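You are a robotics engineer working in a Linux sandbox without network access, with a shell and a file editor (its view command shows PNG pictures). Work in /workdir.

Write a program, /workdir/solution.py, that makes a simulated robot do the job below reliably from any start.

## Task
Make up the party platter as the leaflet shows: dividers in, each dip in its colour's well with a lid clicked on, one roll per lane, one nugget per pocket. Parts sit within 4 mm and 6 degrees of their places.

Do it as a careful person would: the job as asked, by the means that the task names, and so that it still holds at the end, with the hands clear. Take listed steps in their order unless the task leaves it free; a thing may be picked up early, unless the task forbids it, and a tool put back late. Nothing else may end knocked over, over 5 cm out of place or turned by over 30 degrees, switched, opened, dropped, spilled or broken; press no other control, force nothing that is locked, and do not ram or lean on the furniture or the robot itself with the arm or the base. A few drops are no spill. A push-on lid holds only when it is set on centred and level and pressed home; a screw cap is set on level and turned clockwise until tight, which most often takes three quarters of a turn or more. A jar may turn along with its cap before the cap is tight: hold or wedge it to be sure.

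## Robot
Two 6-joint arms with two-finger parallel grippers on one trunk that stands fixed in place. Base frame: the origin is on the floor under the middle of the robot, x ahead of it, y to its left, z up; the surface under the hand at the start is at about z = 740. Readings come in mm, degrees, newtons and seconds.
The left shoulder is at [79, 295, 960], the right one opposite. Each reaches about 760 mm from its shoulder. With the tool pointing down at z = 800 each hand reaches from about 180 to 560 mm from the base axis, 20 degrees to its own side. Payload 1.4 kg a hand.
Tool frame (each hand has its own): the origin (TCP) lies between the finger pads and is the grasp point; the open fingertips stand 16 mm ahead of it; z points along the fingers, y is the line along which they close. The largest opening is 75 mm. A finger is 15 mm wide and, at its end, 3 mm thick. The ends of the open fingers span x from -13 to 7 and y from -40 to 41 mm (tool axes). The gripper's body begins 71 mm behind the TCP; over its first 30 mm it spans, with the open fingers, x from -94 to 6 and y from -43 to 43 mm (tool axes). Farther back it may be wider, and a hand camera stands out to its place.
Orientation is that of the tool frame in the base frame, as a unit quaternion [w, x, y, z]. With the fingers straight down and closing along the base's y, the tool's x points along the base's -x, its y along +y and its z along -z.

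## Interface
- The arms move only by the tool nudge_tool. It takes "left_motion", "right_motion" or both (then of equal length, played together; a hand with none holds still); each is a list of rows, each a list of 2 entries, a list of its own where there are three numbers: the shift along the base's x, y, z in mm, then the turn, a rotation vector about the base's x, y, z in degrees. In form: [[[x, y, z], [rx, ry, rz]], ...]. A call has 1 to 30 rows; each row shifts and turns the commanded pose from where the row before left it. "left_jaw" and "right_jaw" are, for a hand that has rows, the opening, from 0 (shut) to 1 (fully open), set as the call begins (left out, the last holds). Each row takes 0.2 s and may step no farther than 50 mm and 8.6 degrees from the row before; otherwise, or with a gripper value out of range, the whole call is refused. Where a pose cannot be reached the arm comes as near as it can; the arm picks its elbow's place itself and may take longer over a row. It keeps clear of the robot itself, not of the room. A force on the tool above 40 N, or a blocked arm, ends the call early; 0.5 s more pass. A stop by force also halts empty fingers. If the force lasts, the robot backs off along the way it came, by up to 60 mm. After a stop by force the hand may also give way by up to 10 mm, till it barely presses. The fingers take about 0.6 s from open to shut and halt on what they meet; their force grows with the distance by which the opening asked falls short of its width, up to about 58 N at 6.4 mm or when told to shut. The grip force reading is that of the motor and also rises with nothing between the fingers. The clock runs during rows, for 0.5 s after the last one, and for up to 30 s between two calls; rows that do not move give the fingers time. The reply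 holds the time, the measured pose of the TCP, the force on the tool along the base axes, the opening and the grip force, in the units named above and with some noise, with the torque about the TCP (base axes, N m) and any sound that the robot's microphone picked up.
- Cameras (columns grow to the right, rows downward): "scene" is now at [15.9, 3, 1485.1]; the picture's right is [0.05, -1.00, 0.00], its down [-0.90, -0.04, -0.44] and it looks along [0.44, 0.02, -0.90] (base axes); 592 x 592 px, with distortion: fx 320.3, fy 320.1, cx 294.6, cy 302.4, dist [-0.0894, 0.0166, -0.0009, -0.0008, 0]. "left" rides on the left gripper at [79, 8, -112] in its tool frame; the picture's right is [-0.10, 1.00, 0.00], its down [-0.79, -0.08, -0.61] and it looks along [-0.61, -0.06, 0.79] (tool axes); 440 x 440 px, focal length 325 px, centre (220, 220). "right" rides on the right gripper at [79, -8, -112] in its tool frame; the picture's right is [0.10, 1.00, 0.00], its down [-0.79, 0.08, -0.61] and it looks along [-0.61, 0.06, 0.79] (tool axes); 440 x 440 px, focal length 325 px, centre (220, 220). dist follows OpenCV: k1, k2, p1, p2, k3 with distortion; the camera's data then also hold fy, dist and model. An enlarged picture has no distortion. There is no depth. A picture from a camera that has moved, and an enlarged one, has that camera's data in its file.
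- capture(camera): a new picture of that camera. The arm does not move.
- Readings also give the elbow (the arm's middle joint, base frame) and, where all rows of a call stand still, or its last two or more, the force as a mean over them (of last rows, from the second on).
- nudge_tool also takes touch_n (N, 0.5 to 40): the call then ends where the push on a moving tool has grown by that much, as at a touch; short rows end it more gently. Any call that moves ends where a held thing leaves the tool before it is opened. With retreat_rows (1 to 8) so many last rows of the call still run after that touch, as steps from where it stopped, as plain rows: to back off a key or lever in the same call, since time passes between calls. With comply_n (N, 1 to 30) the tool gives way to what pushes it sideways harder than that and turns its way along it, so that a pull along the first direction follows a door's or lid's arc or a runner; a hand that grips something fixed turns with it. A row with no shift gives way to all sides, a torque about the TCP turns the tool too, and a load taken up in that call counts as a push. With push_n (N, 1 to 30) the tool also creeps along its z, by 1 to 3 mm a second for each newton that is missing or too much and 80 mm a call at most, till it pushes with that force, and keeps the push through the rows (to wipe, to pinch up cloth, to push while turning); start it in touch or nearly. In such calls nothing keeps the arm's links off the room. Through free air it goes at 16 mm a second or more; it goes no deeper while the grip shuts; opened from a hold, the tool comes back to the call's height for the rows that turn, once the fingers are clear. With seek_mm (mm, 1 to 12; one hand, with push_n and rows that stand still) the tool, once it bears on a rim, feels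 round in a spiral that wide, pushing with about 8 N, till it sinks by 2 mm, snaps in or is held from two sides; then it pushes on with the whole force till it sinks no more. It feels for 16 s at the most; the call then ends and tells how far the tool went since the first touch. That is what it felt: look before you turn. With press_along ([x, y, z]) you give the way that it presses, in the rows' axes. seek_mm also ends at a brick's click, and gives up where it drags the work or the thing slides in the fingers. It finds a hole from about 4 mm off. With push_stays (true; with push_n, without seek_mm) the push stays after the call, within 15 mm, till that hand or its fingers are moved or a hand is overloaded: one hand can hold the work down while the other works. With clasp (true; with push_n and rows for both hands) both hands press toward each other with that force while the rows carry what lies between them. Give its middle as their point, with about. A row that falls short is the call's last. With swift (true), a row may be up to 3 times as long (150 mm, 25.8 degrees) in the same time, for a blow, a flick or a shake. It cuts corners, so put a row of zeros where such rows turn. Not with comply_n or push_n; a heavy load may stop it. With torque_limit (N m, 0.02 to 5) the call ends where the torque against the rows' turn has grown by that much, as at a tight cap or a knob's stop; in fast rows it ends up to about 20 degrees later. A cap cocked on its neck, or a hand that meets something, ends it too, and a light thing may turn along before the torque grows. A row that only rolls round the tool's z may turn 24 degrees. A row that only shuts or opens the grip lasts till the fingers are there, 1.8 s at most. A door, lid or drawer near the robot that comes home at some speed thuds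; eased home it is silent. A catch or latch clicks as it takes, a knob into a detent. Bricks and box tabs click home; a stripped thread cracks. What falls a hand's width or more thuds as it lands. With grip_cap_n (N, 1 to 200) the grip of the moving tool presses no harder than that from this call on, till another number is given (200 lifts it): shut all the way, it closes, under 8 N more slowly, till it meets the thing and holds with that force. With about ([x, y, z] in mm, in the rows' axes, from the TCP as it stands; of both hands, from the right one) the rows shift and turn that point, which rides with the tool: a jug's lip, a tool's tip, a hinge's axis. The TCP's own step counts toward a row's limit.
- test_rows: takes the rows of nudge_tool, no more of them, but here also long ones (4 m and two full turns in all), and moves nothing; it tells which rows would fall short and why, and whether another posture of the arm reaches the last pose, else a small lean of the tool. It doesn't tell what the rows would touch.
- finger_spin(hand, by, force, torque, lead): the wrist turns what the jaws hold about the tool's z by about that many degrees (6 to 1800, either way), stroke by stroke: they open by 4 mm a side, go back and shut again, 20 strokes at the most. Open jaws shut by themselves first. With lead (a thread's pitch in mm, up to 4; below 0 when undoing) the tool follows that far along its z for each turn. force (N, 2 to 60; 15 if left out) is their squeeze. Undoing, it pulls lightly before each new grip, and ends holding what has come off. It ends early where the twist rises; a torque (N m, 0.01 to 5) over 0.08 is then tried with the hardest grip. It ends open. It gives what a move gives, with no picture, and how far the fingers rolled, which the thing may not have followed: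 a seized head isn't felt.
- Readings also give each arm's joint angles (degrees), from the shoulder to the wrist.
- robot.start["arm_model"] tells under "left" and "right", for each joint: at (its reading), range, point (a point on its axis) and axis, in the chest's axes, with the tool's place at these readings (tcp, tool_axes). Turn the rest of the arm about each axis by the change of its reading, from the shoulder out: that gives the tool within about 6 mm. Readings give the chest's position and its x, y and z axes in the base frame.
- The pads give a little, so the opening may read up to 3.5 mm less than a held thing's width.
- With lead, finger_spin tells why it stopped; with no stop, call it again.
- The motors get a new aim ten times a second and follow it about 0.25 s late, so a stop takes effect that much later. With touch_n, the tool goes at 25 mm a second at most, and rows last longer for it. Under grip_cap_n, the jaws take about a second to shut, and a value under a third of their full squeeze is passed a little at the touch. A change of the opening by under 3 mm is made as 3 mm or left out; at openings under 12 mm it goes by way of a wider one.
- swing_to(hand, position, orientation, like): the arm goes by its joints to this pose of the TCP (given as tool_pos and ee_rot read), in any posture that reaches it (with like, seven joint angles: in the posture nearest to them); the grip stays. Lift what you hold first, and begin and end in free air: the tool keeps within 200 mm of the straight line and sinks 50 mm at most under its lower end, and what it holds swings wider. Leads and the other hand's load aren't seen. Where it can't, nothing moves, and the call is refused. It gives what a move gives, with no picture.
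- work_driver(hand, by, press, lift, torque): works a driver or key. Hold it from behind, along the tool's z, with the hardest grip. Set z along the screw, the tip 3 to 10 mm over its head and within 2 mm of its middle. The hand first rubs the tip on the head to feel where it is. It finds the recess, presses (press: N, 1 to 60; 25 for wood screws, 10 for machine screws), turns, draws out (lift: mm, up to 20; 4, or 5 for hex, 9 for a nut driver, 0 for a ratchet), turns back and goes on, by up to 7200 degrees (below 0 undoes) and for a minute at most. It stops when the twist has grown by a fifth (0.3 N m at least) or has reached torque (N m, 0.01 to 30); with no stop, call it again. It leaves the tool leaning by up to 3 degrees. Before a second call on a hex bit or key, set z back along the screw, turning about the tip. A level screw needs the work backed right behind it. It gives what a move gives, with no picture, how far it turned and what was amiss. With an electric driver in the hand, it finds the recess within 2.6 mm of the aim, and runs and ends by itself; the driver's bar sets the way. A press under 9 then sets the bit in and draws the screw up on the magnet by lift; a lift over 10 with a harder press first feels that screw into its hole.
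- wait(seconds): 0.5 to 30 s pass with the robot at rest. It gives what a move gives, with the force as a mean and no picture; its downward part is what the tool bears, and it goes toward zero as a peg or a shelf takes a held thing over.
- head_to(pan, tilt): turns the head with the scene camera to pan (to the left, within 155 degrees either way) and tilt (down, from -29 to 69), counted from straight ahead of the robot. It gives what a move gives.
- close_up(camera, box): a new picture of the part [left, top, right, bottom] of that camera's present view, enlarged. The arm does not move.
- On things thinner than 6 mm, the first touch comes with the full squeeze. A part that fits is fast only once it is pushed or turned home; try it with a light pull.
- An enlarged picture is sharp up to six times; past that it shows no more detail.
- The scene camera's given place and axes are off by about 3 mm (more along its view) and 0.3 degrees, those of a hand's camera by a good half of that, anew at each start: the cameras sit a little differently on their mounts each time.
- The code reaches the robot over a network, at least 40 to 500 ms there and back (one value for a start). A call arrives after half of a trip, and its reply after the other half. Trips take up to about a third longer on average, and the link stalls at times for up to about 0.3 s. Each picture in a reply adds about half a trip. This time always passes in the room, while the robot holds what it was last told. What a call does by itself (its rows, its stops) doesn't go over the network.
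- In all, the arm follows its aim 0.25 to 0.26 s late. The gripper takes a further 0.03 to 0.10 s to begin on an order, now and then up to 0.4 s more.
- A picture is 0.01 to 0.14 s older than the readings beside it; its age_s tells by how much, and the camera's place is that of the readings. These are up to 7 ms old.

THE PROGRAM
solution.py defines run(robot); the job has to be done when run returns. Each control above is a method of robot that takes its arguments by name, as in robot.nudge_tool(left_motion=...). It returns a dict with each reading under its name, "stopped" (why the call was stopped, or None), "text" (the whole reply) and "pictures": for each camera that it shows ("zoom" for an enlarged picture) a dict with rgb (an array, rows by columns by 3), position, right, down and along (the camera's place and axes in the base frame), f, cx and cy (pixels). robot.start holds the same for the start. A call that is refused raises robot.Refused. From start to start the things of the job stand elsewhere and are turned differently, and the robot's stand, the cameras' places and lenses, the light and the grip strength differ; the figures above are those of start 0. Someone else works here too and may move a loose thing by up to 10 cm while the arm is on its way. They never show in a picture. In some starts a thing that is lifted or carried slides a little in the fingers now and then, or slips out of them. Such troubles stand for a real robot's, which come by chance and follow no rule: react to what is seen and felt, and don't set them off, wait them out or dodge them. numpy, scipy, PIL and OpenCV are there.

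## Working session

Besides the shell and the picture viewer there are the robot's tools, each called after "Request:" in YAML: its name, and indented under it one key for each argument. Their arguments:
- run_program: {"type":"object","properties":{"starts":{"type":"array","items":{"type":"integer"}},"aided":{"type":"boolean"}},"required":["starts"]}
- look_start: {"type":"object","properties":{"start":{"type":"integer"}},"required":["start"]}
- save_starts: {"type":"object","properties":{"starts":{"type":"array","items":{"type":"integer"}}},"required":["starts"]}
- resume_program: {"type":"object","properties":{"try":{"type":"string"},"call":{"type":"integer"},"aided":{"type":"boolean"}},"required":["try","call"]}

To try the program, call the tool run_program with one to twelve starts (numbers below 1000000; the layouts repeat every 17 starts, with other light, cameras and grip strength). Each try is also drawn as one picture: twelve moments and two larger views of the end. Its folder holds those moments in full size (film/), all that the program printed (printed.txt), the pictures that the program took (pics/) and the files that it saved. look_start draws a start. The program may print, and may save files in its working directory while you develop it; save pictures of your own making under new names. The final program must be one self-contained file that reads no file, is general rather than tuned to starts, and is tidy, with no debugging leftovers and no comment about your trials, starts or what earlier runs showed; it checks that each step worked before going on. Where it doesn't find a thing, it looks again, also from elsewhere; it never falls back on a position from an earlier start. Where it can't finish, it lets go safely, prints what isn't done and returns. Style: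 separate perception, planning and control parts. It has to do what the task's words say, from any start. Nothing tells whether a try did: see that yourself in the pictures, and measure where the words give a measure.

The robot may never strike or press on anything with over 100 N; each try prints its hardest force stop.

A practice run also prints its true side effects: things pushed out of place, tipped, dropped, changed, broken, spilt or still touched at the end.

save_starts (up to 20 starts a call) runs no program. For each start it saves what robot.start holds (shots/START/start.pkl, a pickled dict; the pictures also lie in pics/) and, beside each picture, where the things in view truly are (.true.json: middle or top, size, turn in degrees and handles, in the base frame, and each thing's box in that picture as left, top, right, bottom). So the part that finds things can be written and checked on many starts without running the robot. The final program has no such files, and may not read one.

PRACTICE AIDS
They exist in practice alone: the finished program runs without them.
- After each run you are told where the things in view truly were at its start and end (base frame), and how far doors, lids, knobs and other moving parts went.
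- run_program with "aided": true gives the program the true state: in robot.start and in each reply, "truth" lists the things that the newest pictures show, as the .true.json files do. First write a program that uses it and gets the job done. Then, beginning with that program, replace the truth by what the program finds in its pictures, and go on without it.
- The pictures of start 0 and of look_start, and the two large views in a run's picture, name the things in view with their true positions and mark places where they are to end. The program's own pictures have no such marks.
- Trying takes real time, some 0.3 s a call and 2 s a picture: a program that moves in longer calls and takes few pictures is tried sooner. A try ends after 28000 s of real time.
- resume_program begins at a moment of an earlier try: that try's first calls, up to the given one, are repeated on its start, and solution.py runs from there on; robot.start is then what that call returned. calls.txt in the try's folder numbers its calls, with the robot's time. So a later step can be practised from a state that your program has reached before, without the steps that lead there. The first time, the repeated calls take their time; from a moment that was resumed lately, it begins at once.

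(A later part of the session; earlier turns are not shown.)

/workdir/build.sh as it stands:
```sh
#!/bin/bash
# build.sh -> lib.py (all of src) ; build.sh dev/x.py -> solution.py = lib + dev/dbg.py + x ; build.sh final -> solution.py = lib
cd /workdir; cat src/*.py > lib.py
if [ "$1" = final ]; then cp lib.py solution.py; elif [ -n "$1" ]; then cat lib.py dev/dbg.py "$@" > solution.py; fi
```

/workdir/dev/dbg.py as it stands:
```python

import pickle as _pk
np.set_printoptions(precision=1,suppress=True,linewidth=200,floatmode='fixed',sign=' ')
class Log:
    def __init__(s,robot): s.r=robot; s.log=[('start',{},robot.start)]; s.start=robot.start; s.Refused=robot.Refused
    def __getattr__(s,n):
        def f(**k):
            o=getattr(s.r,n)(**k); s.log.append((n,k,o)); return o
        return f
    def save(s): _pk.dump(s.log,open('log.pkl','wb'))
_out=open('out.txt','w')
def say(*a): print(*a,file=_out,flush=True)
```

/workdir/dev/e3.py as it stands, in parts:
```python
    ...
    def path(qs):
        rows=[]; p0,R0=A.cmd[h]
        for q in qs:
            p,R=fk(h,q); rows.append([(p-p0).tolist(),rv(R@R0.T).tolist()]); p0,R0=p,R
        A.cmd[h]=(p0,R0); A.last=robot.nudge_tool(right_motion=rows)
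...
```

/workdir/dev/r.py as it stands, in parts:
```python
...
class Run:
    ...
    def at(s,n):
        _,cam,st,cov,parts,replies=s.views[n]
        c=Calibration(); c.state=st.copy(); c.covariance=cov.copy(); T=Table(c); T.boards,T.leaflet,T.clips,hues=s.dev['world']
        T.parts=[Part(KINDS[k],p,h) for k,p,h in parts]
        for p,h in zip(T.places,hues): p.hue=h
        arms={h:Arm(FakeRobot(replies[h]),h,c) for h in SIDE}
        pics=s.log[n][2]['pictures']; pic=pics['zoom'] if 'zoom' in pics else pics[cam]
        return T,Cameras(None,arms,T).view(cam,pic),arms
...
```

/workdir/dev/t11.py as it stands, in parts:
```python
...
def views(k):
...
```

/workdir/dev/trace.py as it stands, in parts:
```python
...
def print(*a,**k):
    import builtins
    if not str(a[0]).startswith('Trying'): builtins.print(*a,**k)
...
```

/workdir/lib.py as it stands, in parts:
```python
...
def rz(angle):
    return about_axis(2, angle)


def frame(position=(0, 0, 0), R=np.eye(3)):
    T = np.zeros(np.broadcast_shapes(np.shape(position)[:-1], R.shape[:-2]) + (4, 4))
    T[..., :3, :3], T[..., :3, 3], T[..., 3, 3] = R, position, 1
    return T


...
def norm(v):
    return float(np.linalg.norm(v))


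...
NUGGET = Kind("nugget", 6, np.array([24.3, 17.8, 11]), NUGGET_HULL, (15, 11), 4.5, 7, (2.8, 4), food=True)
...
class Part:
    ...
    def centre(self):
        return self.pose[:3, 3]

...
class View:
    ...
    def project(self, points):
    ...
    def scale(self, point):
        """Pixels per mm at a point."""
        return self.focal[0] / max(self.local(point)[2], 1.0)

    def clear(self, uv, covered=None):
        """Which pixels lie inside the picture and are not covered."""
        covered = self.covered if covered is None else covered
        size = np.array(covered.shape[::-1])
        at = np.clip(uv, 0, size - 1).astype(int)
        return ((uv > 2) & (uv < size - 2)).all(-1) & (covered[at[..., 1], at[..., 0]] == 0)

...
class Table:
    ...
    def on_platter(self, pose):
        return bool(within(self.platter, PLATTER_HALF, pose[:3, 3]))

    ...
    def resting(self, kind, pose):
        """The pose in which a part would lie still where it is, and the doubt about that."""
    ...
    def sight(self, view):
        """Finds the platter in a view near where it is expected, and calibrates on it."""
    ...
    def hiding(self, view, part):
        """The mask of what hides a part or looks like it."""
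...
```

```bash
cd /workdir && cat src/85_handling.py src/90_job.py; cat dev/trace.py; cat dev/s.sh
```

```text
# ======================================================================================
# Control: taking, putting and pressing
# ======================================================================================

PARKED = np.array([-38.0, -8, 97, 72, 90, 0])


@dataclass
class Load:
    """A part in a hand."""
    move: Move
    taken: np.ndarray          # the part in the tool's frame, as it was gripped
    held: np.ndarray           # the same, as last seen
    origin: np.ndarray         # where it was taken from
    gap: float
    goal: np.ndarray           # in the frame of the platter, if it lies on that
    attempts: int = 0


class Hands:
    """Carries out single moves, one arm at a time, and checks each against the cameras and the readings."""
    SETTLE = 6                 # rows that it takes a hand to stand quite still

    def __init__(self, arms, table, cameras):
        self.arms, self.table, self.cameras = arms, table, cameras
        self.load = None

    def other(self, arm):
        return next(other for other in self.arms.values() if other is not arm)

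    # ---- through free air

    def outline(self, arm, gap):
        """Points of a hand and of what it holds, in the tool's frame."""
        points = hand_points(gap, gap)
        if self.load and self.load.move.hand == arm.hand:
            half = self.load.move.part.kind.half
            points = np.vstack([points, apply(self.load.held, surface(-half, half, 20))])
        return points

    def rise(self, arm):
        """Lifts a hand clear of the table; an arm that is nearly straight also draws it in."""
        for _ in range(4):
            tool = arm.pose
            lowest = apply(tool, self.outline(arm, arm.gap))[:, 2].min()
            if lowest > CARRY_HEIGHT - 12:
                return
            inward = unit((shoulder(arm.hand) - tool[:3, 3]) * [1, 1, 0])
            lines = [arm.line_to(shifted(hovering(tool, lowest), inward * pull)) for pull in (0, 15, 40)]
            arm.follow(next((line for line in lines if line[:, 2].min() > min(JOINT_LOW[2], arm.joints[2] - 1)), lines[-1]), 7)
        raise Setback(f"the {arm.hand} hand does not come free")

    def go(self, arm, q, gap=None):
        if np.isnan(q).any():
            raise Setback(f"the {arm.hand} arm does not reach")
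        self.rise(arm)
        room = Room(self.table, without=self.load.move.part if self.load else None)
        widest = max(arm.gap, gap or 0)
        for stops in ([q], [PARKED * [0.3, 1, 1, 1, 1, 1], q]):
            legs = [route(arm.model, room, start, end, self.outline(arm, widest), widest)
                    for start, end in zip([arm.joints, *stops], stops)]
            if all(leg is not None for leg in legs):
                return arm.follow(np.vstack(legs), 25 if self.load else 35, gap, self.SETTLE)
        raise Setback(f"the {arm.hand} arm finds no free way")

    def park(self, arm):
        if abs(arm.joints - PARKED).max() > 4:
            self.go(arm, PARKED)

    def travel(self, arm, tool, gap=None):
        self.park(self.other(arm))
        self.go(arm, arm.model.joints(tool), gap)

    def look_at(self, arm, target, yaw, tilt=0.0, distance=280.0):
        """A view of a point from the hand's camera, if the arm finds a pose for it."""
        tool = lookout(arm.model, Room(self.table), target, yaw, tilt, distance)
        if tool is not None:
            self.travel(arm, tool, FULL_GAP)
            return self.cameras.capture(arm.hand)

    def watch(self, arm, target):
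        """Puts a hand where it sees a point from its own side and leaves room for the other hand there."""
        room, side = Room(self.table), SIDE[arm.hand]
        room.fence(target[1] - side * 100, side)
        tool = lookout(arm.model, room, target, 90 * side, 10, 380)
        self.go(arm, PARKED if tool is None else arm.model.joints(tool), FULL_GAP)

    # ---- the fingers

    def clear_tips(self, arm, narrowest, widest):
        """Lifts a hand a little if its fingertips would scrape the ground between two openings."""
        tips = np.vstack([finger_points(gap, gap + 2) for gap in np.arange(narrowest, widest + 1, 2)])
        for _ in range(2):
            points = apply(arm.pose, tips)
            lack = 0.8 + (self.table.ground(points) - points[:, 2]).max()
            if lack > 0:
                arm.glide(shifted(arm.pose, UP * min(lack + 0.7, 3)), 3)

    def let_go(self, arm, gap):
        """Opens the fingers; where something holds them back, it eases off and tries a little higher."""
        self.clear_tips(arm, arm.gap, gap)
        arm.set_gap(gap)
        if arm.gap < gap - 3:
            arm.set_gap(arm.gap - 1)
            arm.glide(shifted(arm.pose, UP * 4), 3)
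            arm.set_gap(gap)
        self.load = None

    # ---- taking

    def approach(self, move):
        """Brings the hand over a part and looks at it and its neighbours; tells whether it lies as thought."""
        arm, part, before = self.arms[move.hand], move.part, move.part.pose
        self.travel(arm, hovering(part.pose @ move.grip, part.corners[:, 2].min()), move.pick_gap)
        view = self.cameras.capture(arm.hand)
        if self.table.on_platter(part.pose):
            self.table.sight(view)
        fit = self.table.locate(part, [view], 9)
        if not convincing(part.kind, fit, 0.2):
            raise Setback(f"the {part.kind.name} is not where it was")
        part.pose = fit.pose
        doubtful = self.table.review([view], self.table.around(part, 110))
        if doubtful and self.table.review([self.cameras.close_up(part.centre + block([130, 130, 0]))], doubtful):
            raise Setback(f"something near the {part.kind.name} has been moved")
        return norm(difference(part.pose, before)[3:]) < 25

    def take(self, move):
        arm, part, kind = self.arms[move.hand], move.part, move.part.kind
        tool, tips = part.pose @ move.grip, [[0, 0, FINGER_TIP]]
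        above = hovering(tool, part.corners[:, 2].min())
        if abs(arm.gap - move.pick_gap) > 2:
            arm.set_gap(move.pick_gap)
        entry = part.corners[:, 2].max() - apply(tool, tips)[0, 2]
        if not arm.come_down(tool, way_out(tool), entry, tips, min((move.pick_gap - move.width) / 2 - 1, 2)):
            raise Setback(f"the fingers do not get down beside the {kind.name}")
        self.clear_tips(arm, move.width - kind.give, move.pick_gap)
        try:
            arm.shut(kind.grip_force)
            if not max(move.width - kind.give - 8, 1.2) < arm.gap < move.width + 3:
                raise Setback(f"the fingers missed the {kind.name}")
        except Setback:
            arm.set_gap(move.pick_gap)
            raise
        planned = inverse(move.grip)
        held = changed(planned, difference(inverse(arm.pose) @ part.pose, planned) * [1, 0, 1, 0, 1, 0])
        goal = inverse(self.table.platter) @ move.goal if self.table.on_platter(move.goal) else None
        self.load = Load(move, held, held, arm.pose @ held, arm.gap, goal)
        arm.back_off(shifted(arm.pose, (above - tool)[:3, 3]))

    def weigh_up_load(self, views):
        """Measures how the load lies in the hand; tells whether it is still there."""
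        load, part, arm = self.load, self.load.move.part, self.arms[self.load.move.hand]
        tool = views[0].pose @ inverse(arm.model.mount)
        part.pose, kind = tool @ load.held, part.kind
        axes = np.kron(np.eye(2), tool[:3, :3])
        shape = squashed(kind, load.held[1, :3], load.move.width - arm.gap - PAD_GIVE) if kind.give else kind
        fit = fit_part(shape, [(view, self.table.hiding(view, part)) for view in views], tool @ load.taken,
                       axes @ IN_HAND[kind] @ axes.T, part.pose, 7)
        if convincing(kind, fit, 0.3):
            part.pose = fit.pose
        load.held = inverse(arm.pose) @ part.pose
        return arm.gap > max(load.gap - 12, 1.2)

    def check_load(self):
        """Forgets a load that is no longer in the hand."""
        if self.load:
            arm = self.arms[self.load.move.hand]
            arm.call([arm.STILL] * 10)
            if not self.weigh_up_load([self.cameras.capture(arm.hand)]):
                self.table.forget([self.load.move.part])
                self.load = None

    # ---- putting

    def further_views(self, arm, kind):
        """A hand sees too little of a divider: the other hand and the scene camera add to it."""
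        return [self.cameras.capture(self.other(arm).hand), self.cameras.platter()] if kind is DIVIDER else []

    def look_before_putting(self, on_platter):
        part, arm = self.load.move.part, self.arms[self.load.move.hand]
        part.pose = arm.pose @ self.load.held
        own, seen = self.cameras.capture(arm.hand), []
        if on_platter:
            seen = self.table.sight_all([own, *self.further_views(arm, part.kind)])
            if not seen and not self.table.sight(self.cameras.platter()):
                raise Setback("the platter is not where it was")
        if not self.weigh_up_load([own] + [view for view in seen if view is not own]):
            raise Setback(f"the {part.kind.name} slipped out")

    def lower(self, goal):
        """Brings the load down to a pose; tells whether it got there."""
        kind, arm = self.load.move.part.kind, self.arms[self.load.move.hand]
        tool = goal @ inverse(self.load.held)
        ends = apply(self.load.held, [(x * kind.half[0] * (not kind.round), 0, 0) for x in (-1, 1)])
        arm.come_down(tool, way_out(tool), kind.entry, ends, 0.9 if kind is DIVIDER else 1.3)
        if kind is DIVIDER and arm.JAMMED < arm.above(tool) < RING_TOP - FLOOR + 3:
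            arm.feel_in()
        self.table.calibration.loosen_platter(0.25, 0.06)
        return arm.above(tool) < arm.JAMMED + 3 * kind.food

    def put(self, goal):
        """Sets the load down at a pose and draws the hand back."""
        load, part, arm = self.load, self.load.move.part, self.arms[self.load.move.hand]
        relative, on_platter = inverse(self.table.platter) @ goal, self.table.on_platter(goal)
        tool = goal @ inverse(load.held)
        lift = (hovering(tool, goal[2, 3] - part.kind.half[2]) - tool)[:3, 3]
        if part.kind is DIVIDER and on_platter:
            self.watch(self.other(arm), goal[:3, 3])
        else:
            self.park(self.other(arm))
        self.go(arm, arm.model.joints(shifted(tool, lift)))
        for _ in range(5):
            self.look_before_putting(on_platter)
            goal = self.table.platter @ relative if on_platter else goal
            if self.lower(goal):
                break
            arm.back_off(shifted(goal @ inverse(load.held), lift), self.SETTLE)
        else:
            raise Setback(f"the {part.kind.name} does not go in")
        part.pose = arm.pose @ load.held
        self.let_go(arm, max(load.move.release_gap, arm.gap + 6))
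        arm.back_off(shifted(arm.pose, lift), self.SETTLE)

    def check_put(self, move):
        """Sees where a part has come to rest."""
        arm, part, table = self.arms[move.hand], move.part, self.table
        views = [self.cameras.capture(arm.hand)]
        if table.on_platter(part.pose):
            views = table.sight_all(views + self.further_views(arm, part.kind))
        fit = table.locate(part, views)
        if not convincing(part.kind, fit, 0.2):
            raise Setback(f"the {part.kind.name} is not where it was put")
        part.pose = fit.pose

    def press(self, lid, hand, tool):
        """Presses a lid home with shut fingertips; tells whether it clicked."""
        arm, above = self.arms[hand], hovering(tool, lid.centre[2])
        self.travel(arm, above, 0)
        arm.heard = ""
        arm.come_down(shifted(tool, UP), UP, 2, [[0, 0, FINGER_TIP]], 2)
        for force in (12, 22, 30):
            if not arm.heard:
                arm.push_down(force)
        arm.back_off(above)
        self.table.calibration.loosen_platter(0.25, 0.06)
        return "snap" in arm.heard or "click" in arm.heard

    def leave(self):
        """Sets down whatever is still held, back where it came from, and takes both hands away."""
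        if self.load:
            with suppress(Setback):
                self.put(self.load.origin)
        if self.load:
            with suppress(Setback):
                self.set_down_here()
        for arm in self.arms.values():
            with suppress(Setback):
                self.park(arm)

    def set_down_here(self):
        arm = self.arms[self.load.move.hand]
        foot = apply(arm.pose, self.outline(arm, arm.gap))[:, 2].min()
        with suppress(Setback):
            arm.come_down(shifted(arm.pose, UP * (TABLE - foot)), UP, foot - TABLE, [[0, 0, 0]], np.inf)
        self.let_go(arm, self.load.move.pick_gap)


# ======================================================================================
# The job
# ======================================================================================

class Job:
    ALLOWED = 4.0, 6.0         # mm and degrees off a place
    TRIES_PER_PLACE = 6

    def __init__(self, robot):
        self.calibration = Calibration()
        self.table = Table(self.calibration)
        self.arms = {hand: Arm(robot, hand, self.calibration) for hand in SIDE}
        self.cameras = Cameras(robot, self.arms, self.table)
        self.hands = Hands(self.arms, self.table, self.cameras)
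        self.setbacks = 0

    # ---- looking

    def find_platter(self):
        """Gives a close view of the platter, after searching the whole table for it if need be."""
        view = self.cameras.platter()
        if self.table.sight(view):
            return view
        old = self.table.platter
        self.calibration.loosen_platter(10, 3, search_platter(self.cameras.overview()))
        self.table.carry_along(old)
        view = self.cameras.platter()
        if not self.table.sight(view):
            raise Setback("the platter is not to be seen")
        return view

    def survey(self):
        """Brings the knowledge of the table up to date, from the scene camera."""
        table = self.table
        for arm in self.arms.values():
            self.hands.park(arm)
        held = self.hands.load and self.hands.load.move.part
        if held:
            held.pose = self.arms[self.hands.load.move.hand].pose @ self.hands.load.held
        views = [self.find_platter(), *self.cameras.sides()]
        table.forget(table.review(views, [part for part in table.parts if part is not held]))
        for kind in table.missing():
            table.search(kind, views)
        return views

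    def search_closely(self, views):
        """Looks for missing parts with the hands' cameras, first where the scene camera sees least."""
        table = self.table
        spots = [(x, board[1, 3] + y) for x in (195, 640, 420) for y in (70, -70) for board in table.boards]
        for x, y in spots + [(x, table.platter[1, 3]) for x in (195, 400)]:
            left = y > table.platter[1, 3]
            if any(kind.food == left for kind in table.missing()) or table.missing() and x == 420:
                arm = self.arms["left" if left else "right"]
                view = self.hands.look_at(arm, np.array([x, y, TABLE + 15]), 0, -30 if x < 300 else 0)
                views += [view] * bool(view)
                for kind in table.missing():
                    table.search(kind, views[-1:])
        for kind in table.missing():
            table.search(kind, views, leniency=0.3)

    def calibrate(self, arm):
        """Learns an arm's errors from views of the platter; they count only if it stayed in place."""
        for _ in range(3):
            before = copy.deepcopy(vars(self.calibration))
            centre = self.table.platter[:3, 3] + UP * 10
            bearing = np.arctan2(*(centre - shoulder(arm.hand))[1::-1]) / DEG
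            views = (self.hands.look_at(arm, centre, bearing + yaw * SIDE[arm.hand], tilt, distance)
                     for yaw, tilt, distance in ((0, 0, 300), (55, 10, 250), (-50, 0, 300), (-10, -20, 300)))
            sights = sum(bool(view) and self.table.sight(view) for view in views)
            self.hands.park(arm)
            if self.table.sight(self.cameras.platter()) and sights >= 3:
                return
            vars(self.calibration).update(before)
            self.survey()
        raise Setback(f"the {arm.hand} camera does not find the platter")

    def get_ready(self):
        table = self.table
        for arm in self.arms.values():
            arm.follow(np.linspace(arm.joints, PARKED, 12)[1:], 35, FULL_GAP)
        overview = self.cameras.overview()
        self.calibration.loosen_platter(10, 3, search_platter(overview))
        table.read_ring_colours(self.find_platter())
        table.boards, table.leaflet = search_boards(overview, table.platter), search_leaflet(overview, table.platter)
        for arm in self.arms.values():
            self.calibrate(arm)
        self.search_closely(self.survey())
        table.clips = [divider.pose for divider in table.parts_of(DIVIDER)]

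    # ---- doing

    def in_place(self, place, limits):
        part = self.table.occupant(place)
        limits = np.maximum(limits, place.kind.near_enough)
        return bool(part) and self.table.suits(part, place) and all(self.table.miss(part, place) < limits)

    def seated(self, place):
        return self.in_place(place, 0 if place.tries < 3 else self.ALLOWED)

    def done(self, place):
        return place.clicked if place.kind is LID else self.seated(place)

    def open_places(self, kind):
        places = self.table.places_of(kind)
        if kind is LID:
            places = [place for place, well in zip(places, self.table.places_of(CUP)) if self.in_place(well, self.ALLOWED)]
        return [place for place in places if not self.done(place) and place.tries < self.TRIES_PER_PLACE]

    def advance(self, places):
        """Does one thing toward filling some places; tells whether there was any."""
        place, planner = places[0], Planner(self.table, self.setbacks)
        if place.kind is LID and self.seated(place):
            place.tries += 1
            lid = self.table.occupant(place)
            place.clicked = self.hands.press(lid, *planner.press(lid))
            return True
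        move = planner.next_move([place for place in places if not self.seated(place)])
        if move:
            if self.hands.approach(move) and Planner(self.table).still_possible(move):
                self.hands.take(move)
                (move.place or place).tries += bool(move.place)
                self.hands.put(move.goal)
                self.hands.check_put(move)
        return bool(move)

    def recover(self, setback):
        print("Trying anew:", setback)
        self.setbacks += 1
        self.hands.check_load()
        views = self.survey()
        if self.hands.load:
            self.unload(self.hands.load)
        else:
            self.search_closely(views)

    def unload(self, load):
        """Takes a load on to its place if it can still get there, or else back."""
        move = load.move
        goal = move.goal if load.goal is None else self.table.platter @ load.goal
        load.attempts += 1
        if load.attempts < 3 and Planner(self.table).still_reachable(move, goal):
            self.hands.put(goal)
        else:
            self.hands.put(load.origin)
        self.hands.check_put(move)

    def do_step(self, kind):
        self.setbacks, setback = 0, None
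        for _ in range(5 * kind.count + 6):
            try:
                if setback:
                    self.recover(setback)
                places, setback = self.open_places(kind), None
                if not places or not self.advance(places):
                    return
            except Setback as error:
                setback = error

    def work(self):
        self.get_ready()
        for _ in range(3):
            for kind, _ in LEAFLET_STEPS:
                self.do_step(kind)
            self.search_closely(self.survey())
            if not any(self.open_places(kind) for kind, _ in LEAFLET_STEPS):
                break

    def report(self):
        undone = [place for place in self.table.places
                  if not (self.done(place) or place.kind is not LID and self.in_place(place, self.ALLOWED))]
        for place in undone:
            print(f"Not done: {place.kind.name} {self.table.places_of(place.kind).index(place) + 1}")
        if not undone:
            print("The platter is made up.")


def run(robot):
    job = Job(robot)
    try:
        job.work()
    except Setback as setback:
        print("Giving up:", setback)
    job.hands.leave()
    job.report()

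# ---- development tracing
import time as _t, traceback as _tb
def _desc(m):
    R=m.grip[:3,:3]; lean=np.degrees(np.arcsin(R[2,1])); tilt=np.degrees(np.arctan2(-R[2,0],-R[2,2])); yaw=np.degrees(np.arctan2(-R[0,1],R[1,1]))
    return '%s %s(%d,%d)->(%d,%d)%s c%.1f y%d t%d l%d a%d g%d/%d/%d'%(m.hand[0],m.part.kind.name,*m.part.centre[:2],*m.goal[:2,3],'' if m.place else '*',m.cost,round(yaw),round(tilt),round(lean),m.grip[0,3]*(m.part.kind in(ROLL,DIVIDER)),m.width,m.pick_gap,m.release_gap)
def _wrap(cls,name,before=None,after=None):
    f=getattr(cls,name)
    def g(*a,**k):
        c=before(*a,**k) if before else None
        o=f(*a,**k)
        if after: after(o,c,*a,**k)
        return o
    setattr(cls,name,g)
_S={'lag':[],'fits':[],'n':0}
def _n(): return '#%d'%(len(_S['log'].log)-1)
def _tr(part):
    L=_S['log'].log; tr=next((o['truth'] for _,_,o in L[::-1][:3] if o.get('truth')),None)
    if not tr: return ''
    c=[t for t in tr if part.kind.name in t['name'] and norm(np.array(t['centre'])-part.centre)<25]
    if not c: return ''
    t=min(c,key=lambda t:norm(np.array(t['centre'])-part.centre))
    return 'ERR %s yaw %.0f tilt %s'%(part.centre-t['centre'],0 if part.kind.round else wrap(heading(part.pose)-t['yaw']-90*(part.kind is DIVIDER),180),t['tilt'])
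def _ap(o,c,s,m): say('  seen',_n(),difference(m.part.pose,c),_S['fit'],_tr(m.part))
def _ab(s,m): say(_n(),'t%d'%s.arms[m.hand].reply['t'],'MOVE',_desc(m)); return m.part.pose
_wrap(Hands,'approach',_ab,_ap)
_fp=fit_part
def fit_part(kind,views,expected,doubt,start=None,reach=5.0):
    f=_fp(kind,views,expected,doubt,start,reach); _S['lastfit']=(kind.name,f.matched,f.visible); return f
def _loc(o,c,s,part,views,reach=6):
    if reach==9 or _S.get('want'): _S['fit']=(o.matched,o.visible)
_wrap(Table,'locate',None,_loc)
def _si(o,c,s,v): say('  sight',_n(),v.camera,o,_S['pf'],difference(v.pose,c)[:3]) if not o or _S.get('v') else None
_pf=fit_platter
def fit_platter(*a,**k): f=_pf(*a,**k); _S['pf']=(f.matched,f.visible); return f
_wrap(Table,'sight',lambda s,v:v.pose,_si)
_wrap(Hands,'weigh_up_load',lambda s,p:s.load.held,lambda o,c,s,p:say('  held',_n(),difference(s.load.held,c),_S['lastfit'],'platter',_S.get('pf'),_tr(s.load.move.part)))
def _cd(s,*a): _S['cd']=len(_S['log'].log)
_wrap(Arm,'come_down',_cd,lambda o,c,s,goal,*a:say('  down',_n(),len(_S['log'].log)-_S['cd'],'miss',difference(s.pose,goal),'' if o else 'JAM'))
_wrap(Arm,'shut',None,lambda o,c,s,force:say('  shut',s.gap,s.reply[s.hand+'_finger_force']))
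_wrap(Arm,'set_gap',None,lambda o,c,s,gap:say('  gap short',_n(),gap,s.gap) if abs(gap-s.gap)>2 else None)
_wrap(Hands,'clear_tips',lambda s,arm,*a:(arm.pose,_n()),lambda o,c,s,arm,*a:say('  tips up',_n(),difference(arm.pose,c[0])[:3]) if _n()!=c[1] else None)
def print(*a,**k):
    import builtins
    if not str(a[0]).startswith('Trying'): builtins.print(*a,**k)
_wrap(Arm,'push_down',lambda s,f,**k:s.pose,lambda o,c,s,f,**k:say('  push',f,s.reply.get('heard'),difference(s.pose,c),s.reply[s.hand+'_contact_force'],s.reply['stopped'] or '',s.reply['text'].split('head pan')[1][20:] if k else ''))
def _cp(o,c,s,m): say('  put',_n(),_S['fit'],difference(m.part.pose,s.table.goal(m.place) if m.place else m.goal)[:3],np.array(s.table.miss(m.part,m.place)) if m.place else '',_tr(m.part)); _S['want']=0
_wrap(Hands,'check_put',lambda s,m:_S.update(want=1),_cp)
_wrap(Job,'recover',lambda s,e:say(_n(),'SETBACK',e,_S.get('fit')))
_wrap(Job,'survey',None,lambda o,c,s:say(_n(),'survey',[len(s.table.parts_of(k)) for k,_ in LEAFLET_STEPS]))
_wrap(Hands,'look_at',None,lambda o,c,s,arm,t,*a:say(_n(),'look',arm.hand,t,bool(o)) if not o or _S.get('ready') else None)
def _rd(o,c,s): _S['ready']=1; say('ready',[len(s.table.parts_of(k)) for k,_ in LEAFLET_STEPS],'platter',s.calibration.state[30:],'offsets',s.calibration.state[9:12],s.calibration.state[21:24])
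_wrap(Job,'get_ready',None,_rd)
_wrap(Table,'review',None,lambda o,c,s,v,p:say('  gone',_n(),[(q.kind.name,q.centre) for q in o]) if o else None)
def _fo(o,c,s,path,speed,gap=None,rest=2): _S['lag'].append((s.hand,c[0],np.array(path),s.joints,c[1],s.lead,speed,len(_S['log'].log)-1))
_wrap(Arm,'follow',lambda s,*a,**k:(s.joints,s.lead),_fo)
def _se(o,c,s,*a,**k):
    x={k:v for k,v in s.reply.items() if k.split('_')[0].split()[0] not in('left','right','chest','head','t','text','truth','pictures') and v}
    if x: say('  reply',_n(),x)
_wrap(Arm,'send',None,_se)
def _cv(o,c,s,camera,picture): _S.setdefault('views',[]).append((len(_S['log'].log)-1,camera,s.table.calibration.state.copy(),s.table.calibration.covariance.copy(),[(p.kind.name,p.pose,p.hue) for p in s.table.parts],{h:a.reply for h,a in s.arms.items()}))
_wrap(Cameras,'view',None,_cv)
def _rp(s):
    T=s.table; _S['world']=(T.boards,T.leaflet,T.clips,[p.hue for p in T.places])
    say('END',_n(),'t',s.arms['left'].reply['t'],[(pl.kind.name[0],*np.round(T.miss(T.occupant(pl),pl),1).tolist()) if T.occupant(pl) else None for pl in T.places]); say('platter',s.calibration.state[30:])
_wrap(Job,'report',_rp)
_wrap(Job,'__init__',None,lambda o,c,s,r:_S.update(job=s))
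_run=run
def run(robot):
    robot=_S['log']=Log(robot); t0=_t.time()
    try: _run(robot)
    except Exception: say(_tb.format_exc()); print('CRASH',_tb.format_exc()[-600:])
    finally:
        T=_S['job'].table; say('real %.0f s'%(_t.time()-t0)); robot.save(); _pk.dump({'lag':_S['lag'],'views':_S.get('views'),'world':(T.boards,T.leaflet,T.clips,[p.hue for p in T.places])},open('dev.pkl','wb'))
#!/bin/bash
# short view of a run's trace: moves and anything unusual
grep -v "^  seen\|^  shut\|^  push 12\|^  held\|^  down.*] $\|look" runs/$1*/out.txt | sed 's/ERR.*//' | cut -c1-${2:-150} | awk '/MOVE/{printf "\n%s",$0; next} /^  put/{printf " => %s %s", $(NF-1), $NF; next} /push.*snap/{printf " snap"; next} {printf "\n%s",$0}'; echo
```

```bash
cd /workdir && cat dev/h2.py dev/h5.py dev/r.py dev/ed.py; grep shut runs/023*/out.txt | tr '\n' ' ' | cut -c1-900; dev/s.sh 023 | tail -45
```

```text
from r import *
import re,lib
def nums(s): return np.array([float(x) for x in re.findall(r'-?\d+\.\d+',s)])
def cases(name,kindname):
    R=Run(name); out=[]
    for blk in open(R.dir+'/out.txt').read().split('MOVE')[1:]:
        L=blk.split('\n')
        if kindname not in L[0] or '*' in L[0] or 'SETBACK' in blk: continue
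        h=[l for l in L if l.startswith('  held')]; p=[l for l in L if l.startswith('  put')]
        if len(h)!=1 or not p: continue
        after=L[L.index(h[0]):]; d=[l for l in after if l.startswith('  down')][0]; up=[l for l in after if l.startswith('  tips')]
        err=nums(p[0].split('[')[1])[:2]-nums(d.split('[')[1])[:2]-(nums(up[0].split('[')[1])[:2] if up else 0)
        n=int(h[0].split()[1][1:]); n=n if R.views[n][1]!='scene' else n-1
        T,v,arms=R.at(n); T.sight(v); part=max(T.parts_of(KINDS[kindname]),key=lambda p:p.centre[2]); arm=arms[v.camera]
        tool=v.pose@inverse(arm.model.mount); taken=inverse(arm.pose)@part.pose; ran=changed(taken,nums(h[0].split('[')[1]))
        true=(arm.pose@ran)[:2,3]+err+(tool-arm.pose)[:2,3]*0
        part.pose=tool@taken
        out.append(dict(n=n,T=T,v=v,arm=arm,part=part,tool=tool,taken=taken,true=true,mask=T.hiding(v,part),desc=L[0]))
    return out
def err(c,pose):
    e=pose[:2,3]-c['true']; ax=unit(c['tool'][:2,0]); return np.array([e@ax,e@[-ax[1],ax[0]]])
if __name__=='__main__':
    C=[c for n in sys.argv[1:] for c in cases(n,'roll')]
    print('prior',np.array([err(c,c['arm'].pose@c['taken'])[0] for c in C]))
    for give,longer,taller,sw in((1,0,0,.7),(-1,0,0,.7),(-1,0,0,.2),(-1,1,0,.2),(-1,0,1.5,.2),(-1,1.5,1.5,.2),(-1,2,0,.2),(-2,1.5,0,.2)):
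        E=[];S=[]
        for c in C:
            sh=squashed(ROLL,c['taken'][1,:3],28.4-c['arm'].gap-give); sh=replace(sh,hull=sh.hull*[1+longer/50,1,1+taller/11.4])
            A=np.kron(np.eye(2),c['tool'][:3,:3])
            f=fit_pose(lambda P:[(c['v'],e,c['mask']) for e in part_edges(c['v'],sh,P)],c['part'].pose,A@IN_HAND[ROLL]@A.T,np.geomspace(7,2,4),.8,None,sw)
            E.append(err(c,f.pose)); S.append(f.share)
        E=np.array(E); print(give,longer,taller,sw,E[:,0],'lat %.1f'%np.sqrt((E[:,1]**2).mean()),'share %.2f'%np.mean(S))
from h2 import *
R=Run('023_start7'); ims=[]
for n in (789,791,816,841,865,919):
    T,v,arms=R.at(n); T.sight(v); p=nearest(T,np.array([538,-131] if n<900 else [460,-130]),NUGGET); m=[(v,T.hiding(v,p))]
    tr=min([t for t in R.log[n][2]['truth'] if 'nugget' in t['name']],key=lambda t:norm(np.array(t['centre'])-p.centre))
    res=[]
    for turn in (0,180):
        f=fit_part(NUGGET,m,*T.resting(NUGGET,frame(p.centre,rz(tr['yaw']+turn))),reach=6); f=fit_part(NUGGET,m,*T.resting(NUGGET,f.pose),f.pose,3)
        res.append((f.matched,f.visible,round(wrap(heading(f.pose)-tr['yaw'],180),1),round(slant(f.pose),1))); ims.append(crop(v,p.centre,part_edges(v,NUGGET,f.pose),m[0][1],36,300))
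    print(n,tr['yaw'],res,'view elev',np.degrees(np.arcsin(unit(v.eye-p.centre)[2])).round(),unit(v.eye-p.centre))
mont(ims[::2]+ims[1::2],6,'a')
# rib ends
for name,ns in(('023_start7',range(1,30)),('017_start8',range(1,30))):
  R=Run(name); O={}
  for n in ns:
    if n not in R.views: continue
    T,v,arms=R.at(n)
    if not T.sight(v): continue
    for y,s in zip(RIB_SPAN,(-1,1)):
        P=apply(T.platter,[(k*LANE_PITCH,y,RIB_TOP) for k in range(-2,3)]); out=np.tile(T.platter[:3,1]*s,(5,1))
        o,vis,f=find_edges(v,Edges(P,across(v,P,T.platter[:3,0],out),redness_of_light,3),2.5,v.covered)
        if f.any(): O.setdefault((v.camera[0],s),[]).append((round(float(np.median(o[f])),1),int(f.sum()),int((v.eye-P[2])@out[0])))
  for k in O: print(k,O[k])
import sys; sys.path[:0]=['/workdir/dev','/workdir']
from w import *
class FakeRobot:
    def __init__(s,start): s.start=start
class Run:
    def __init__(s,name):
        import glob; d=glob.glob('/workdir/runs/%s*'%name)[0]; s.dir=d
        s.log=pickle.load(open(d+'/log.pkl','rb')); s.dev=pickle.load(open(d+'/dev.pkl','rb')); s.views={v[0]:v for v in s.dev['views']}
    def at(s,n):
        _,cam,st,cov,parts,replies=s.views[n]
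        c=Calibration(); c.state=st.copy(); c.covariance=cov.copy(); T=Table(c); T.boards,T.leaflet,T.clips,hues=s.dev['world']
        T.parts=[Part(KINDS[k],p,h) for k,p,h in parts]
        for p,h in zip(T.places,hues): p.hue=h
        arms={h:Arm(FakeRobot(replies[h]),h,c) for h in SIDE}
        pics=s.log[n][2]['pictures']; pic=pics['zoom'] if 'zoom' in pics else pics[cam]
        return T,Cameras(None,arms,T).view(cam,pic),arms
def crop(v,centre,edges,mask=None,r=42,size=300,reach=1.2,img=None,gain=1):
    u=v.project(centre); s=v.scale(centre)*r; k=size/(2*s)
    img=v.rgb if img is None else img
    M=np.array([[k,0,size/2-k*(u[0]-.5)],[0,k,size/2-k*(u[1]-.5)]]); im=(cv2.warpAffine(img.astype(np.float32),M,(size,size),flags=cv2.INTER_CUBIC)*gain).clip(0,255).astype(np.uint8).copy()
    if im.ndim==2: im=np.dstack([im]*3).copy()
    for e in edges:
        if not len(e.points): continue
        o,vis,f=find_edges(v,e,reach,mask); uv=(v.project(e.points)-u)*k+size/2
        for a,b,c,d in zip(uv,o,vis,f): cv2.circle(im,tuple(int(x) for x in a),1,(0,255,0) if d and abs(b)<.9 else (255,0,0) if c else (0,0,255),-1)
    return im
def nearest(T,xy,kind=None): return min([p for p in T.parts if kind in(None,p.kind)],key=lambda p:norm(p.centre[:2]-xy))
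def sub(f,a,b,c=1):
    import glob
    f=glob.glob('/workdir/src/%s*'%f)[0] if '/' not in f else f
    s=open(f).read(); assert a in s,(f,a); open(f,'w').write(s.replace(a,b,c))
  shut 3.1 53.6   shut 3.1 57.7   shut 49.9 9.4   shut 49.5 10.4   shut 49.9 10.9   shut 56.6 12.0   shut 56.9 14.5   shut 56.9 12.3   shut 23.8 4.9   shut 22.6 7.1   shut 23.8 5.0   shut 22.6 5.4   shut 24.6 2.6   shut 24.6 3.8   shut 23.8 4.6   shut 23.0 6.0   shut 23.0 7.2   shut 22.6 5.5   shut 22.2 5.9   shut 33.9 9.4   shut 33.9 7.4   shut 33.9 6.2   shut 33.5 8.5   shut 33.9 6.7   shut 33.9 7.7   shut 33.9 8.3   shut 34.3 7.0   shut 33.9 7.8   shut 34.3 6.9   shut 33.9 8.7   shut 33.9 6.7   shut 34.3 7.5   shut 33.5 9.3   shut 33.9 7.6   shut 33.5 8.6   shut 25.0 2.9 
#208 t488 MOVE r lid(304,-371)->(462,-53) c0.1 y45 t5 l0 a0 g57/72/66
  tips up #219 [-0.7 -0.2  1.1] => 1.9 0.9] snap
#246 t575 MOVE r lid(534,-375)->(384,-51) c0.2 y75 t0 l0 a0 g56/72/66 => 1.8 1.2] snap
#282 t661 MOVE l roll(349,343)->(563,50) c3.5 y0 t-20 l-6 a4 g28/43/33
  tips up #306 [-0.4  0.5  1.1] => 0.7 0.5]
#309 t729 MOVE l roll(464,343)->(523,50) c2.3 y0 t-10 l0 a2 g28/43/33 => 1.1 1.5]
#335 t784 MOVE l roll(408,339)->(483,51) c1.8 y180 t10 l0 a2 g28/43/33 => 4.0 1.5]
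#360 t843 MOVE l roll(484,48)->(482,51) c3.4 y180 t10 l6 a2 g28/37/37 => 3.0 2.3]
#386 t895 MOVE l roll(482,49)->(482,52) c3.7 y180 t10 l6 a2 g28/37/33 => 2.6 1.7]
#410 t942 MOVE l roll(291,338)->(442,52) c1.0 y180 t0 l0 a0 g28/43/33
  tips up #433 [-0.9 -0.1  1.7] => 3.8 3.7]
#436 t1001 MOVE l roll(442,49)->(442,52) c2.1 y180 t10 l0 a2 g28/37/33 => 3.6 3.5]
#460 t1048 MOVE l roll(443,49)->(443,53) c2.8 y180 t0 l0 a15 g28/37/33 => 3.4 2.4]
#486 t1099 MOVE l roll(536,376)->(403,53) c1.0 y180 t0 l0 a0 g28/43/37
  sight #501 left False (24, 25) [ 0.0  0.0  0.0] => 2.7 3.4]
#512 t1156 MOVE l roll(625,334)->(375,300)* c6.7 y180 t40 l6 a7 g28/43/37 => -2.3 -0.1]
#539 t1219 MOVE l roll(372,297)->(364,54) c1.4 y180 t0 l0 a0 g28/43/33
  sight #553 left False (8, 43) [ 0.0  0.0  0.0]
  tips up #564 [ 0.1 -0.1  2.8] => 2.7 3.0]
#567 t630 MOVE r nugget(292,208)->(537,-189) c3.3 y180 t30 l0 a0 g35/51/45 => 4.9 1.7]
#592 t1342 MOVE r nugget(542,-189)->(537,-190) c2.3 y180 t10 l0 a0 g35/45/45 => 1.3 0.4]
#617 t1393 MOVE r nugget(345,214)->(459,-189) c4.2 y180 t30 l0 a0 g35/51/45
  tips up #640 [-0.4 -0.4  2.4] => 3.5 1.4]
#643 t1452 MOVE r nugget(463,-190)->(459,-189) c1.7 y180 t0 l0 a0 g35/45/45 => 1.9 2.3]
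#667 t1501 MOVE r nugget(402,206)->(381,-188) c5.2 y0 t42 l0 a0 g35/51/45 => 3.7 1.4]
#691 t1572 MOVE r nugget(385,-188)->(381,-188) c1.7 y0 t0 l0 a0 g35/45/45 => 3.0 2.7]
#715 t1621 MOVE r nugget(384,-188)->(381,-188) c1.7 y0 t0 l0 a0 g35/45/45 => 2.2 1.8]
#739 t1287 MOVE l nugget(462,198)->(300,225)* c5.9 y0 t0 l0 a0 g35/51/45 => -0.5 -0.0]
#764 t1688 MOVE r nugget(300,224)->(538,-132) c3.9 y0 t30 l0 a0 g35/51/41 => 3.3 4.9]
#789 t1808 MOVE r nugget(541,-132)->(537,-132) c2.9 y0 t10 l0 a0 g35/45/45
  tips up #813 [ 0.8  0.1  3.6] => 1.4 4.5]
#816 t1864 MOVE r nugget(538,-134)->(538,-132) c3.3 y0 t10 l0 a0 g35/45/45 => 2.1 6.1]
#841 t1915 MOVE r nugget(540,-132)->(538,-132) c3.9 y0 t10 l0 a0 g35/45/45 => 1.2 1.3]
#865 t1750 MOVE l nugget(522,206)->(300,225)* c5.9 y0 t0 l0 a0 g35/51/45 => -0.1 0.0]
#893 t1976 MOVE r nugget(300,224)->(460,-130) c3.9 y0 t30 l0 a0 g35/51/41
  tips up #916 [ 1.6  0.7  1.8] => 4.7 5.5]
#919 t2100 MOVE r nugget(464,-130)->(460,-131) c1.7 y0 t0 l0 a0 g35/45/45 => 1.7 3.3]
#943 t2044 MOVE l nugget(596,229)->(381,-129) c3.2 y0 t30 l0 a0 g35/51/41 => 1.0 3.9]
#972 survey [2, 3, 3, 6, 6]
#972 t2219 MOVE l roll(401,52)->(403,54) c3.5 y180 t0 l0 a0 g28/33/33
  tips up #984 [ 0.7 -0.9  2.7] => 1.7 1.9]
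#1003 survey [2, 3, 3, 6, 6]
END #1003 t 2283.1 [('d', 1.4, 0.2), ('d', 1.3, 0.2), ('d', 1.4, 3.1), ('d', 0.9, 2.1), ('d', 1.1, 0.8), ('l', 1.9, 0.1), ('l', 1.1, 0.2), ('l', 0.6, 
platter [460.9 -52.8  -0.9]
real 1131 s
```

```bash
cd /workdir && ./build.sh && cd dev && python3 h2.py 023 && python3 h5.py 2>&1 | head -6
```

```text
prior [-0.1 -0.7  2.5  0.2 -0.3  3.7  0.1 -0.6  2.6  3.3 -0.1]
1 0 0 0.7 [-1.3  1.0  2.8  3.2  2.7  3.2  2.7  2.8  2.6  2.6  1.5] lat 0.8 share 0.97
-1 0 0 0.7 [-1.6  0.4  2.2  2.6  2.1  2.7  2.3  2.4  1.8  1.8  0.7] lat 0.9 share 0.90
-1 0 0 0.2 [-1.2  0.9  3.0  3.8  3.4  3.0  3.1  3.2  2.7  3.3  2.0] lat 0.8 share 0.92
-1 1 0 0.2 [-1.8 -0.0  2.1  2.9  2.4  2.1  2.2  2.2  1.7  2.5  1.0] lat 0.8 share 0.90
-1 0 1.5 0.2 [-1.2  0.8  2.7  3.5  3.0  2.9  2.8  2.9  2.4  3.1  2.0] lat 0.8 share 0.92
-1 1.5 1.5 0.2 [-2.0 -0.5  1.3  2.1  1.7  1.6  1.4  1.5  1.0  1.7  0.5] lat 0.8 share 0.86
-1 2 0 0.2 [-2.3 -0.9  1.2  2.0  1.5  1.2  1.3  1.2  0.7  1.4  0.2] lat 0.8 share 0.86
-2 1.5 0 0.2 [-1.9 -0.5  1.8  2.5  2.2  1.7  2.0  1.6  1.1  1.6  0.6] lat 1.0 share 0.81
789 0.0 [(55, 64, -5.2, 2.2), (39, 65, 11.7, 0.7)] view elev 43.0 [-0.7 -0.0  0.7]
791 0.0 [(51, 67, 2.7, 1.5), (43, 68, 5.4, 0.8)] view elev 56.0 [-0.6  0.0  0.8]
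816 -2.0 [(61, 66, -3.5, 0.7), (42, 67, -3.1, 0.9)] view elev 57.0 [-0.5 -0.0  0.8]
841 -3.0 [(53, 66, -4.1, 0.9), (36, 67, 7.8, 0.7)] view elev 56.0 [-0.6  0.0  0.8]
865 1.0 [(60, 67, -3.5, 0.5), (41, 69, -1.1, 0.8)] view elev 61.0 [-0.5 -0.0  0.9]
919 -2.0 [(53, 64, -4.6, 1.4), (44, 65, 11.4, 0.8)] view elev 45.0 [-0.7  0.0  0.7]
```

View /workdir/tmp/a.png

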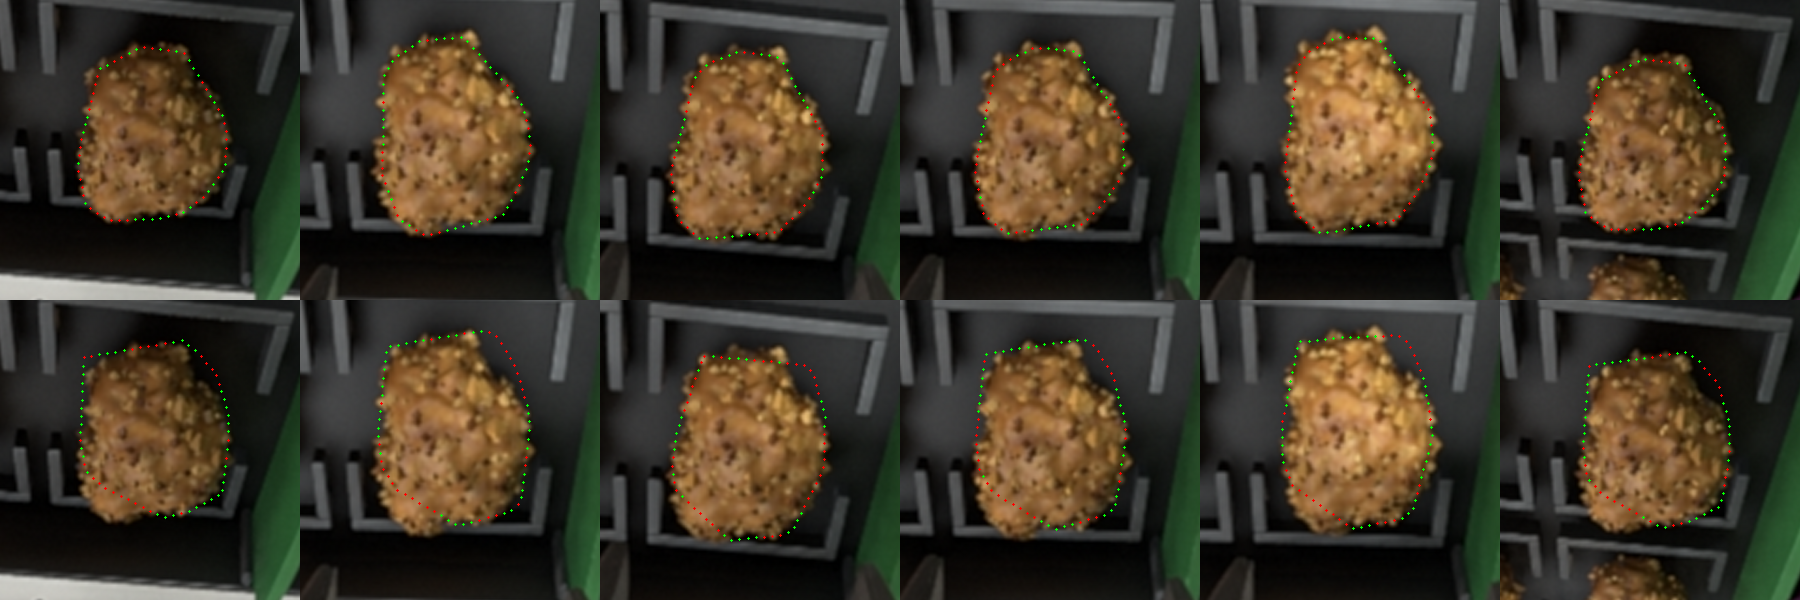

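```bash
cd /workdir && ls runs; cat dev/w.py | head -40; cat > dev/n1.py <<'E'
from r import *
import glob,os
S=[]
for d in sorted(glob.glob('/workdir/runs/*')):
    if not os.path.exists(d+'/dev.pkl'): continue
    name=os.path.basename(d)
    try: R=Run(name)
    except Exception as e: print(name,'skip',e); continue
    k=0
    for n in R.views:
        if R.views[n][1]=='scene' or not R.log[n][2].get('truth'): continue
        try: T,v,arms=R.at(n)
        except Exception as e: break
        trs=[t for t in R.log[n][2]['truth'] if 'nugget' in t['name'] and t['centre'][2]<762 and t['tilt']<3]
        if not trs: continue
        onp=T.sight(v)
        T.parts=[p for p in T.parts if p.kind is not NUGGET or p.centre[2]>765]+[Part(NUGGET,frame(t['centre'],rz(t['yaw']))) for t in trs]
        for p,t in zip(T.parts[-len(trs):],trs):
            if not v.clear(v.project(p.corners)).all() or norm(v.eye-p.centre)>330: continue
            m=T.hiding(v,p)
            u=v.project(p.centre); r=int(v.scale(p.centre)*42); a,b=np.maximum(u.astype(int)-r,0)
            w=copy.copy(v); w.rgb=v.rgb[b:b+2*r,a:a+2*r].copy(); w.covered=m[b:b+2*r,a:a+2*r].copy(); w.centre=v.centre-[a,b]; w.layers={}
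            S.append(dict(run=name,n=n,v=w,true=p.pose,rest=T.resting(NUGGET,p.pose),onp=T.on_platter(p.pose))); k+=1
    print(name,k)
pickle.dump(S,open('/workdir/tmp/nug.pkl','wb')); print(len(S))
E
cd dev && python3 n1.py
```

```text
002_start0
003_start0
004_start0
005_start0
006_start2
006_start4
007_start1
007_start10
007_start11
007_start12
007_start13
007_start14
007_start3
007_start5
007_start6
007_start7
007_start8
007_start9
008_start15
008_start16
008_start17
009_start17
010_start17
011_start12
012_start6
013_start6
014_start7
015_start8
016_start8
017_start7
017_start8
018_start7
019_start7
020_start7
021_start7
022_start1
022_start3
022_start7
022_start8
023_start7
import sys; sys.path[:0]=['dev','.']
from lib import *; import pickle,time
from PIL import Image
np.set_printoptions(precision=1,suppress=True,linewidth=200,floatmode='fixed',sign=' ')
KINDS={k.name:k for k,_ in LEAFLET_STEPS}
def world(k):
    st,boards,leaflet,parts,hues=pickle.load(open('/workdir/tmp/W.pkl','rb'))[k]
    c=Calibration(); c.state=st.copy(); T=Table(c); T.boards,T.leaflet=boards,leaflet
    T.parts=[Part(KINDS[n],p,h) for n,p,h in parts]
    for p,h in zip(T.places,hues): p.hue=h
    return T
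def plan_view(T,s=0.45,label=''):
    im=np.full((int(720*s),int(1200*s),3),235,np.uint8)
    def px(P): P=np.asarray(P); return np.c_[(600-P[:,1])*s,(820-P[:,0])*s].astype(np.float32)
    def poly(P,c,f=True):
        h=cv2.convexHull(px(P)).round().astype(np.int32)
        cv2.fillPoly(im,[h],c) if f else cv2.polylines(im,[h],True,c,1)
    for b in T.boards: poly(apply(b,block([*BOARD_HALF,0])),(215,200,190))
    poly(apply(T.leaflet,LEAFLET),(255,255,255)); poly(box(PLATE_LOW,PLATE_HIGH),(90,90,90))
    poly(apply(T.platter,block([*PLATTER_HALF,0])),(40,40,40))
    for pl in T.places: poly(apply(T.goal(pl),pl.kind.hull),(120,120,120),False)
    for p in T.parts: poly(p.corners,{'divider':(0,140,0),'dip':(200,0,80),'lid':(90,160,255),'roll':(200,130,30),'nugget':(150,80,0)}[p.kind.name])
    cv2.putText(im,label,(5,20),0,0.7,(0,0,0),2)
    return im
def mont(ims,cols,name):
    h=max(i.shape[0] for i in ims); w=max(i.shape[1] for i in ims); M=np.zeros((h*((len(ims)-1)//cols+1),w*cols,3),np.uint8)
    for n,i in enumerate(ims):
        i=np.clip(i,0,255).astype(np.uint8); i=i if i.ndim==3 else np.dstack([i]*3); M[n//cols*h:n//cols*h+i.shape[0],n%cols*w:n%cols*w+i.shape[1]]=i
    Image.fromarray(M).save('/workdir/tmp/'+name+'.png')
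if __name__=='__main__':
    mont([plan_view(world(k),0.4,str(k)) for k in range(17)],4,'worlds')
def from_quaternion(q):
    v = np.asarray(q[1:], float)
    return rot(unit(v) * 2 * np.arctan2(norm(v), q[0]) / DEG)
015_start8 0
017_start7 2
017_start8 108
023_start7 92
202
```

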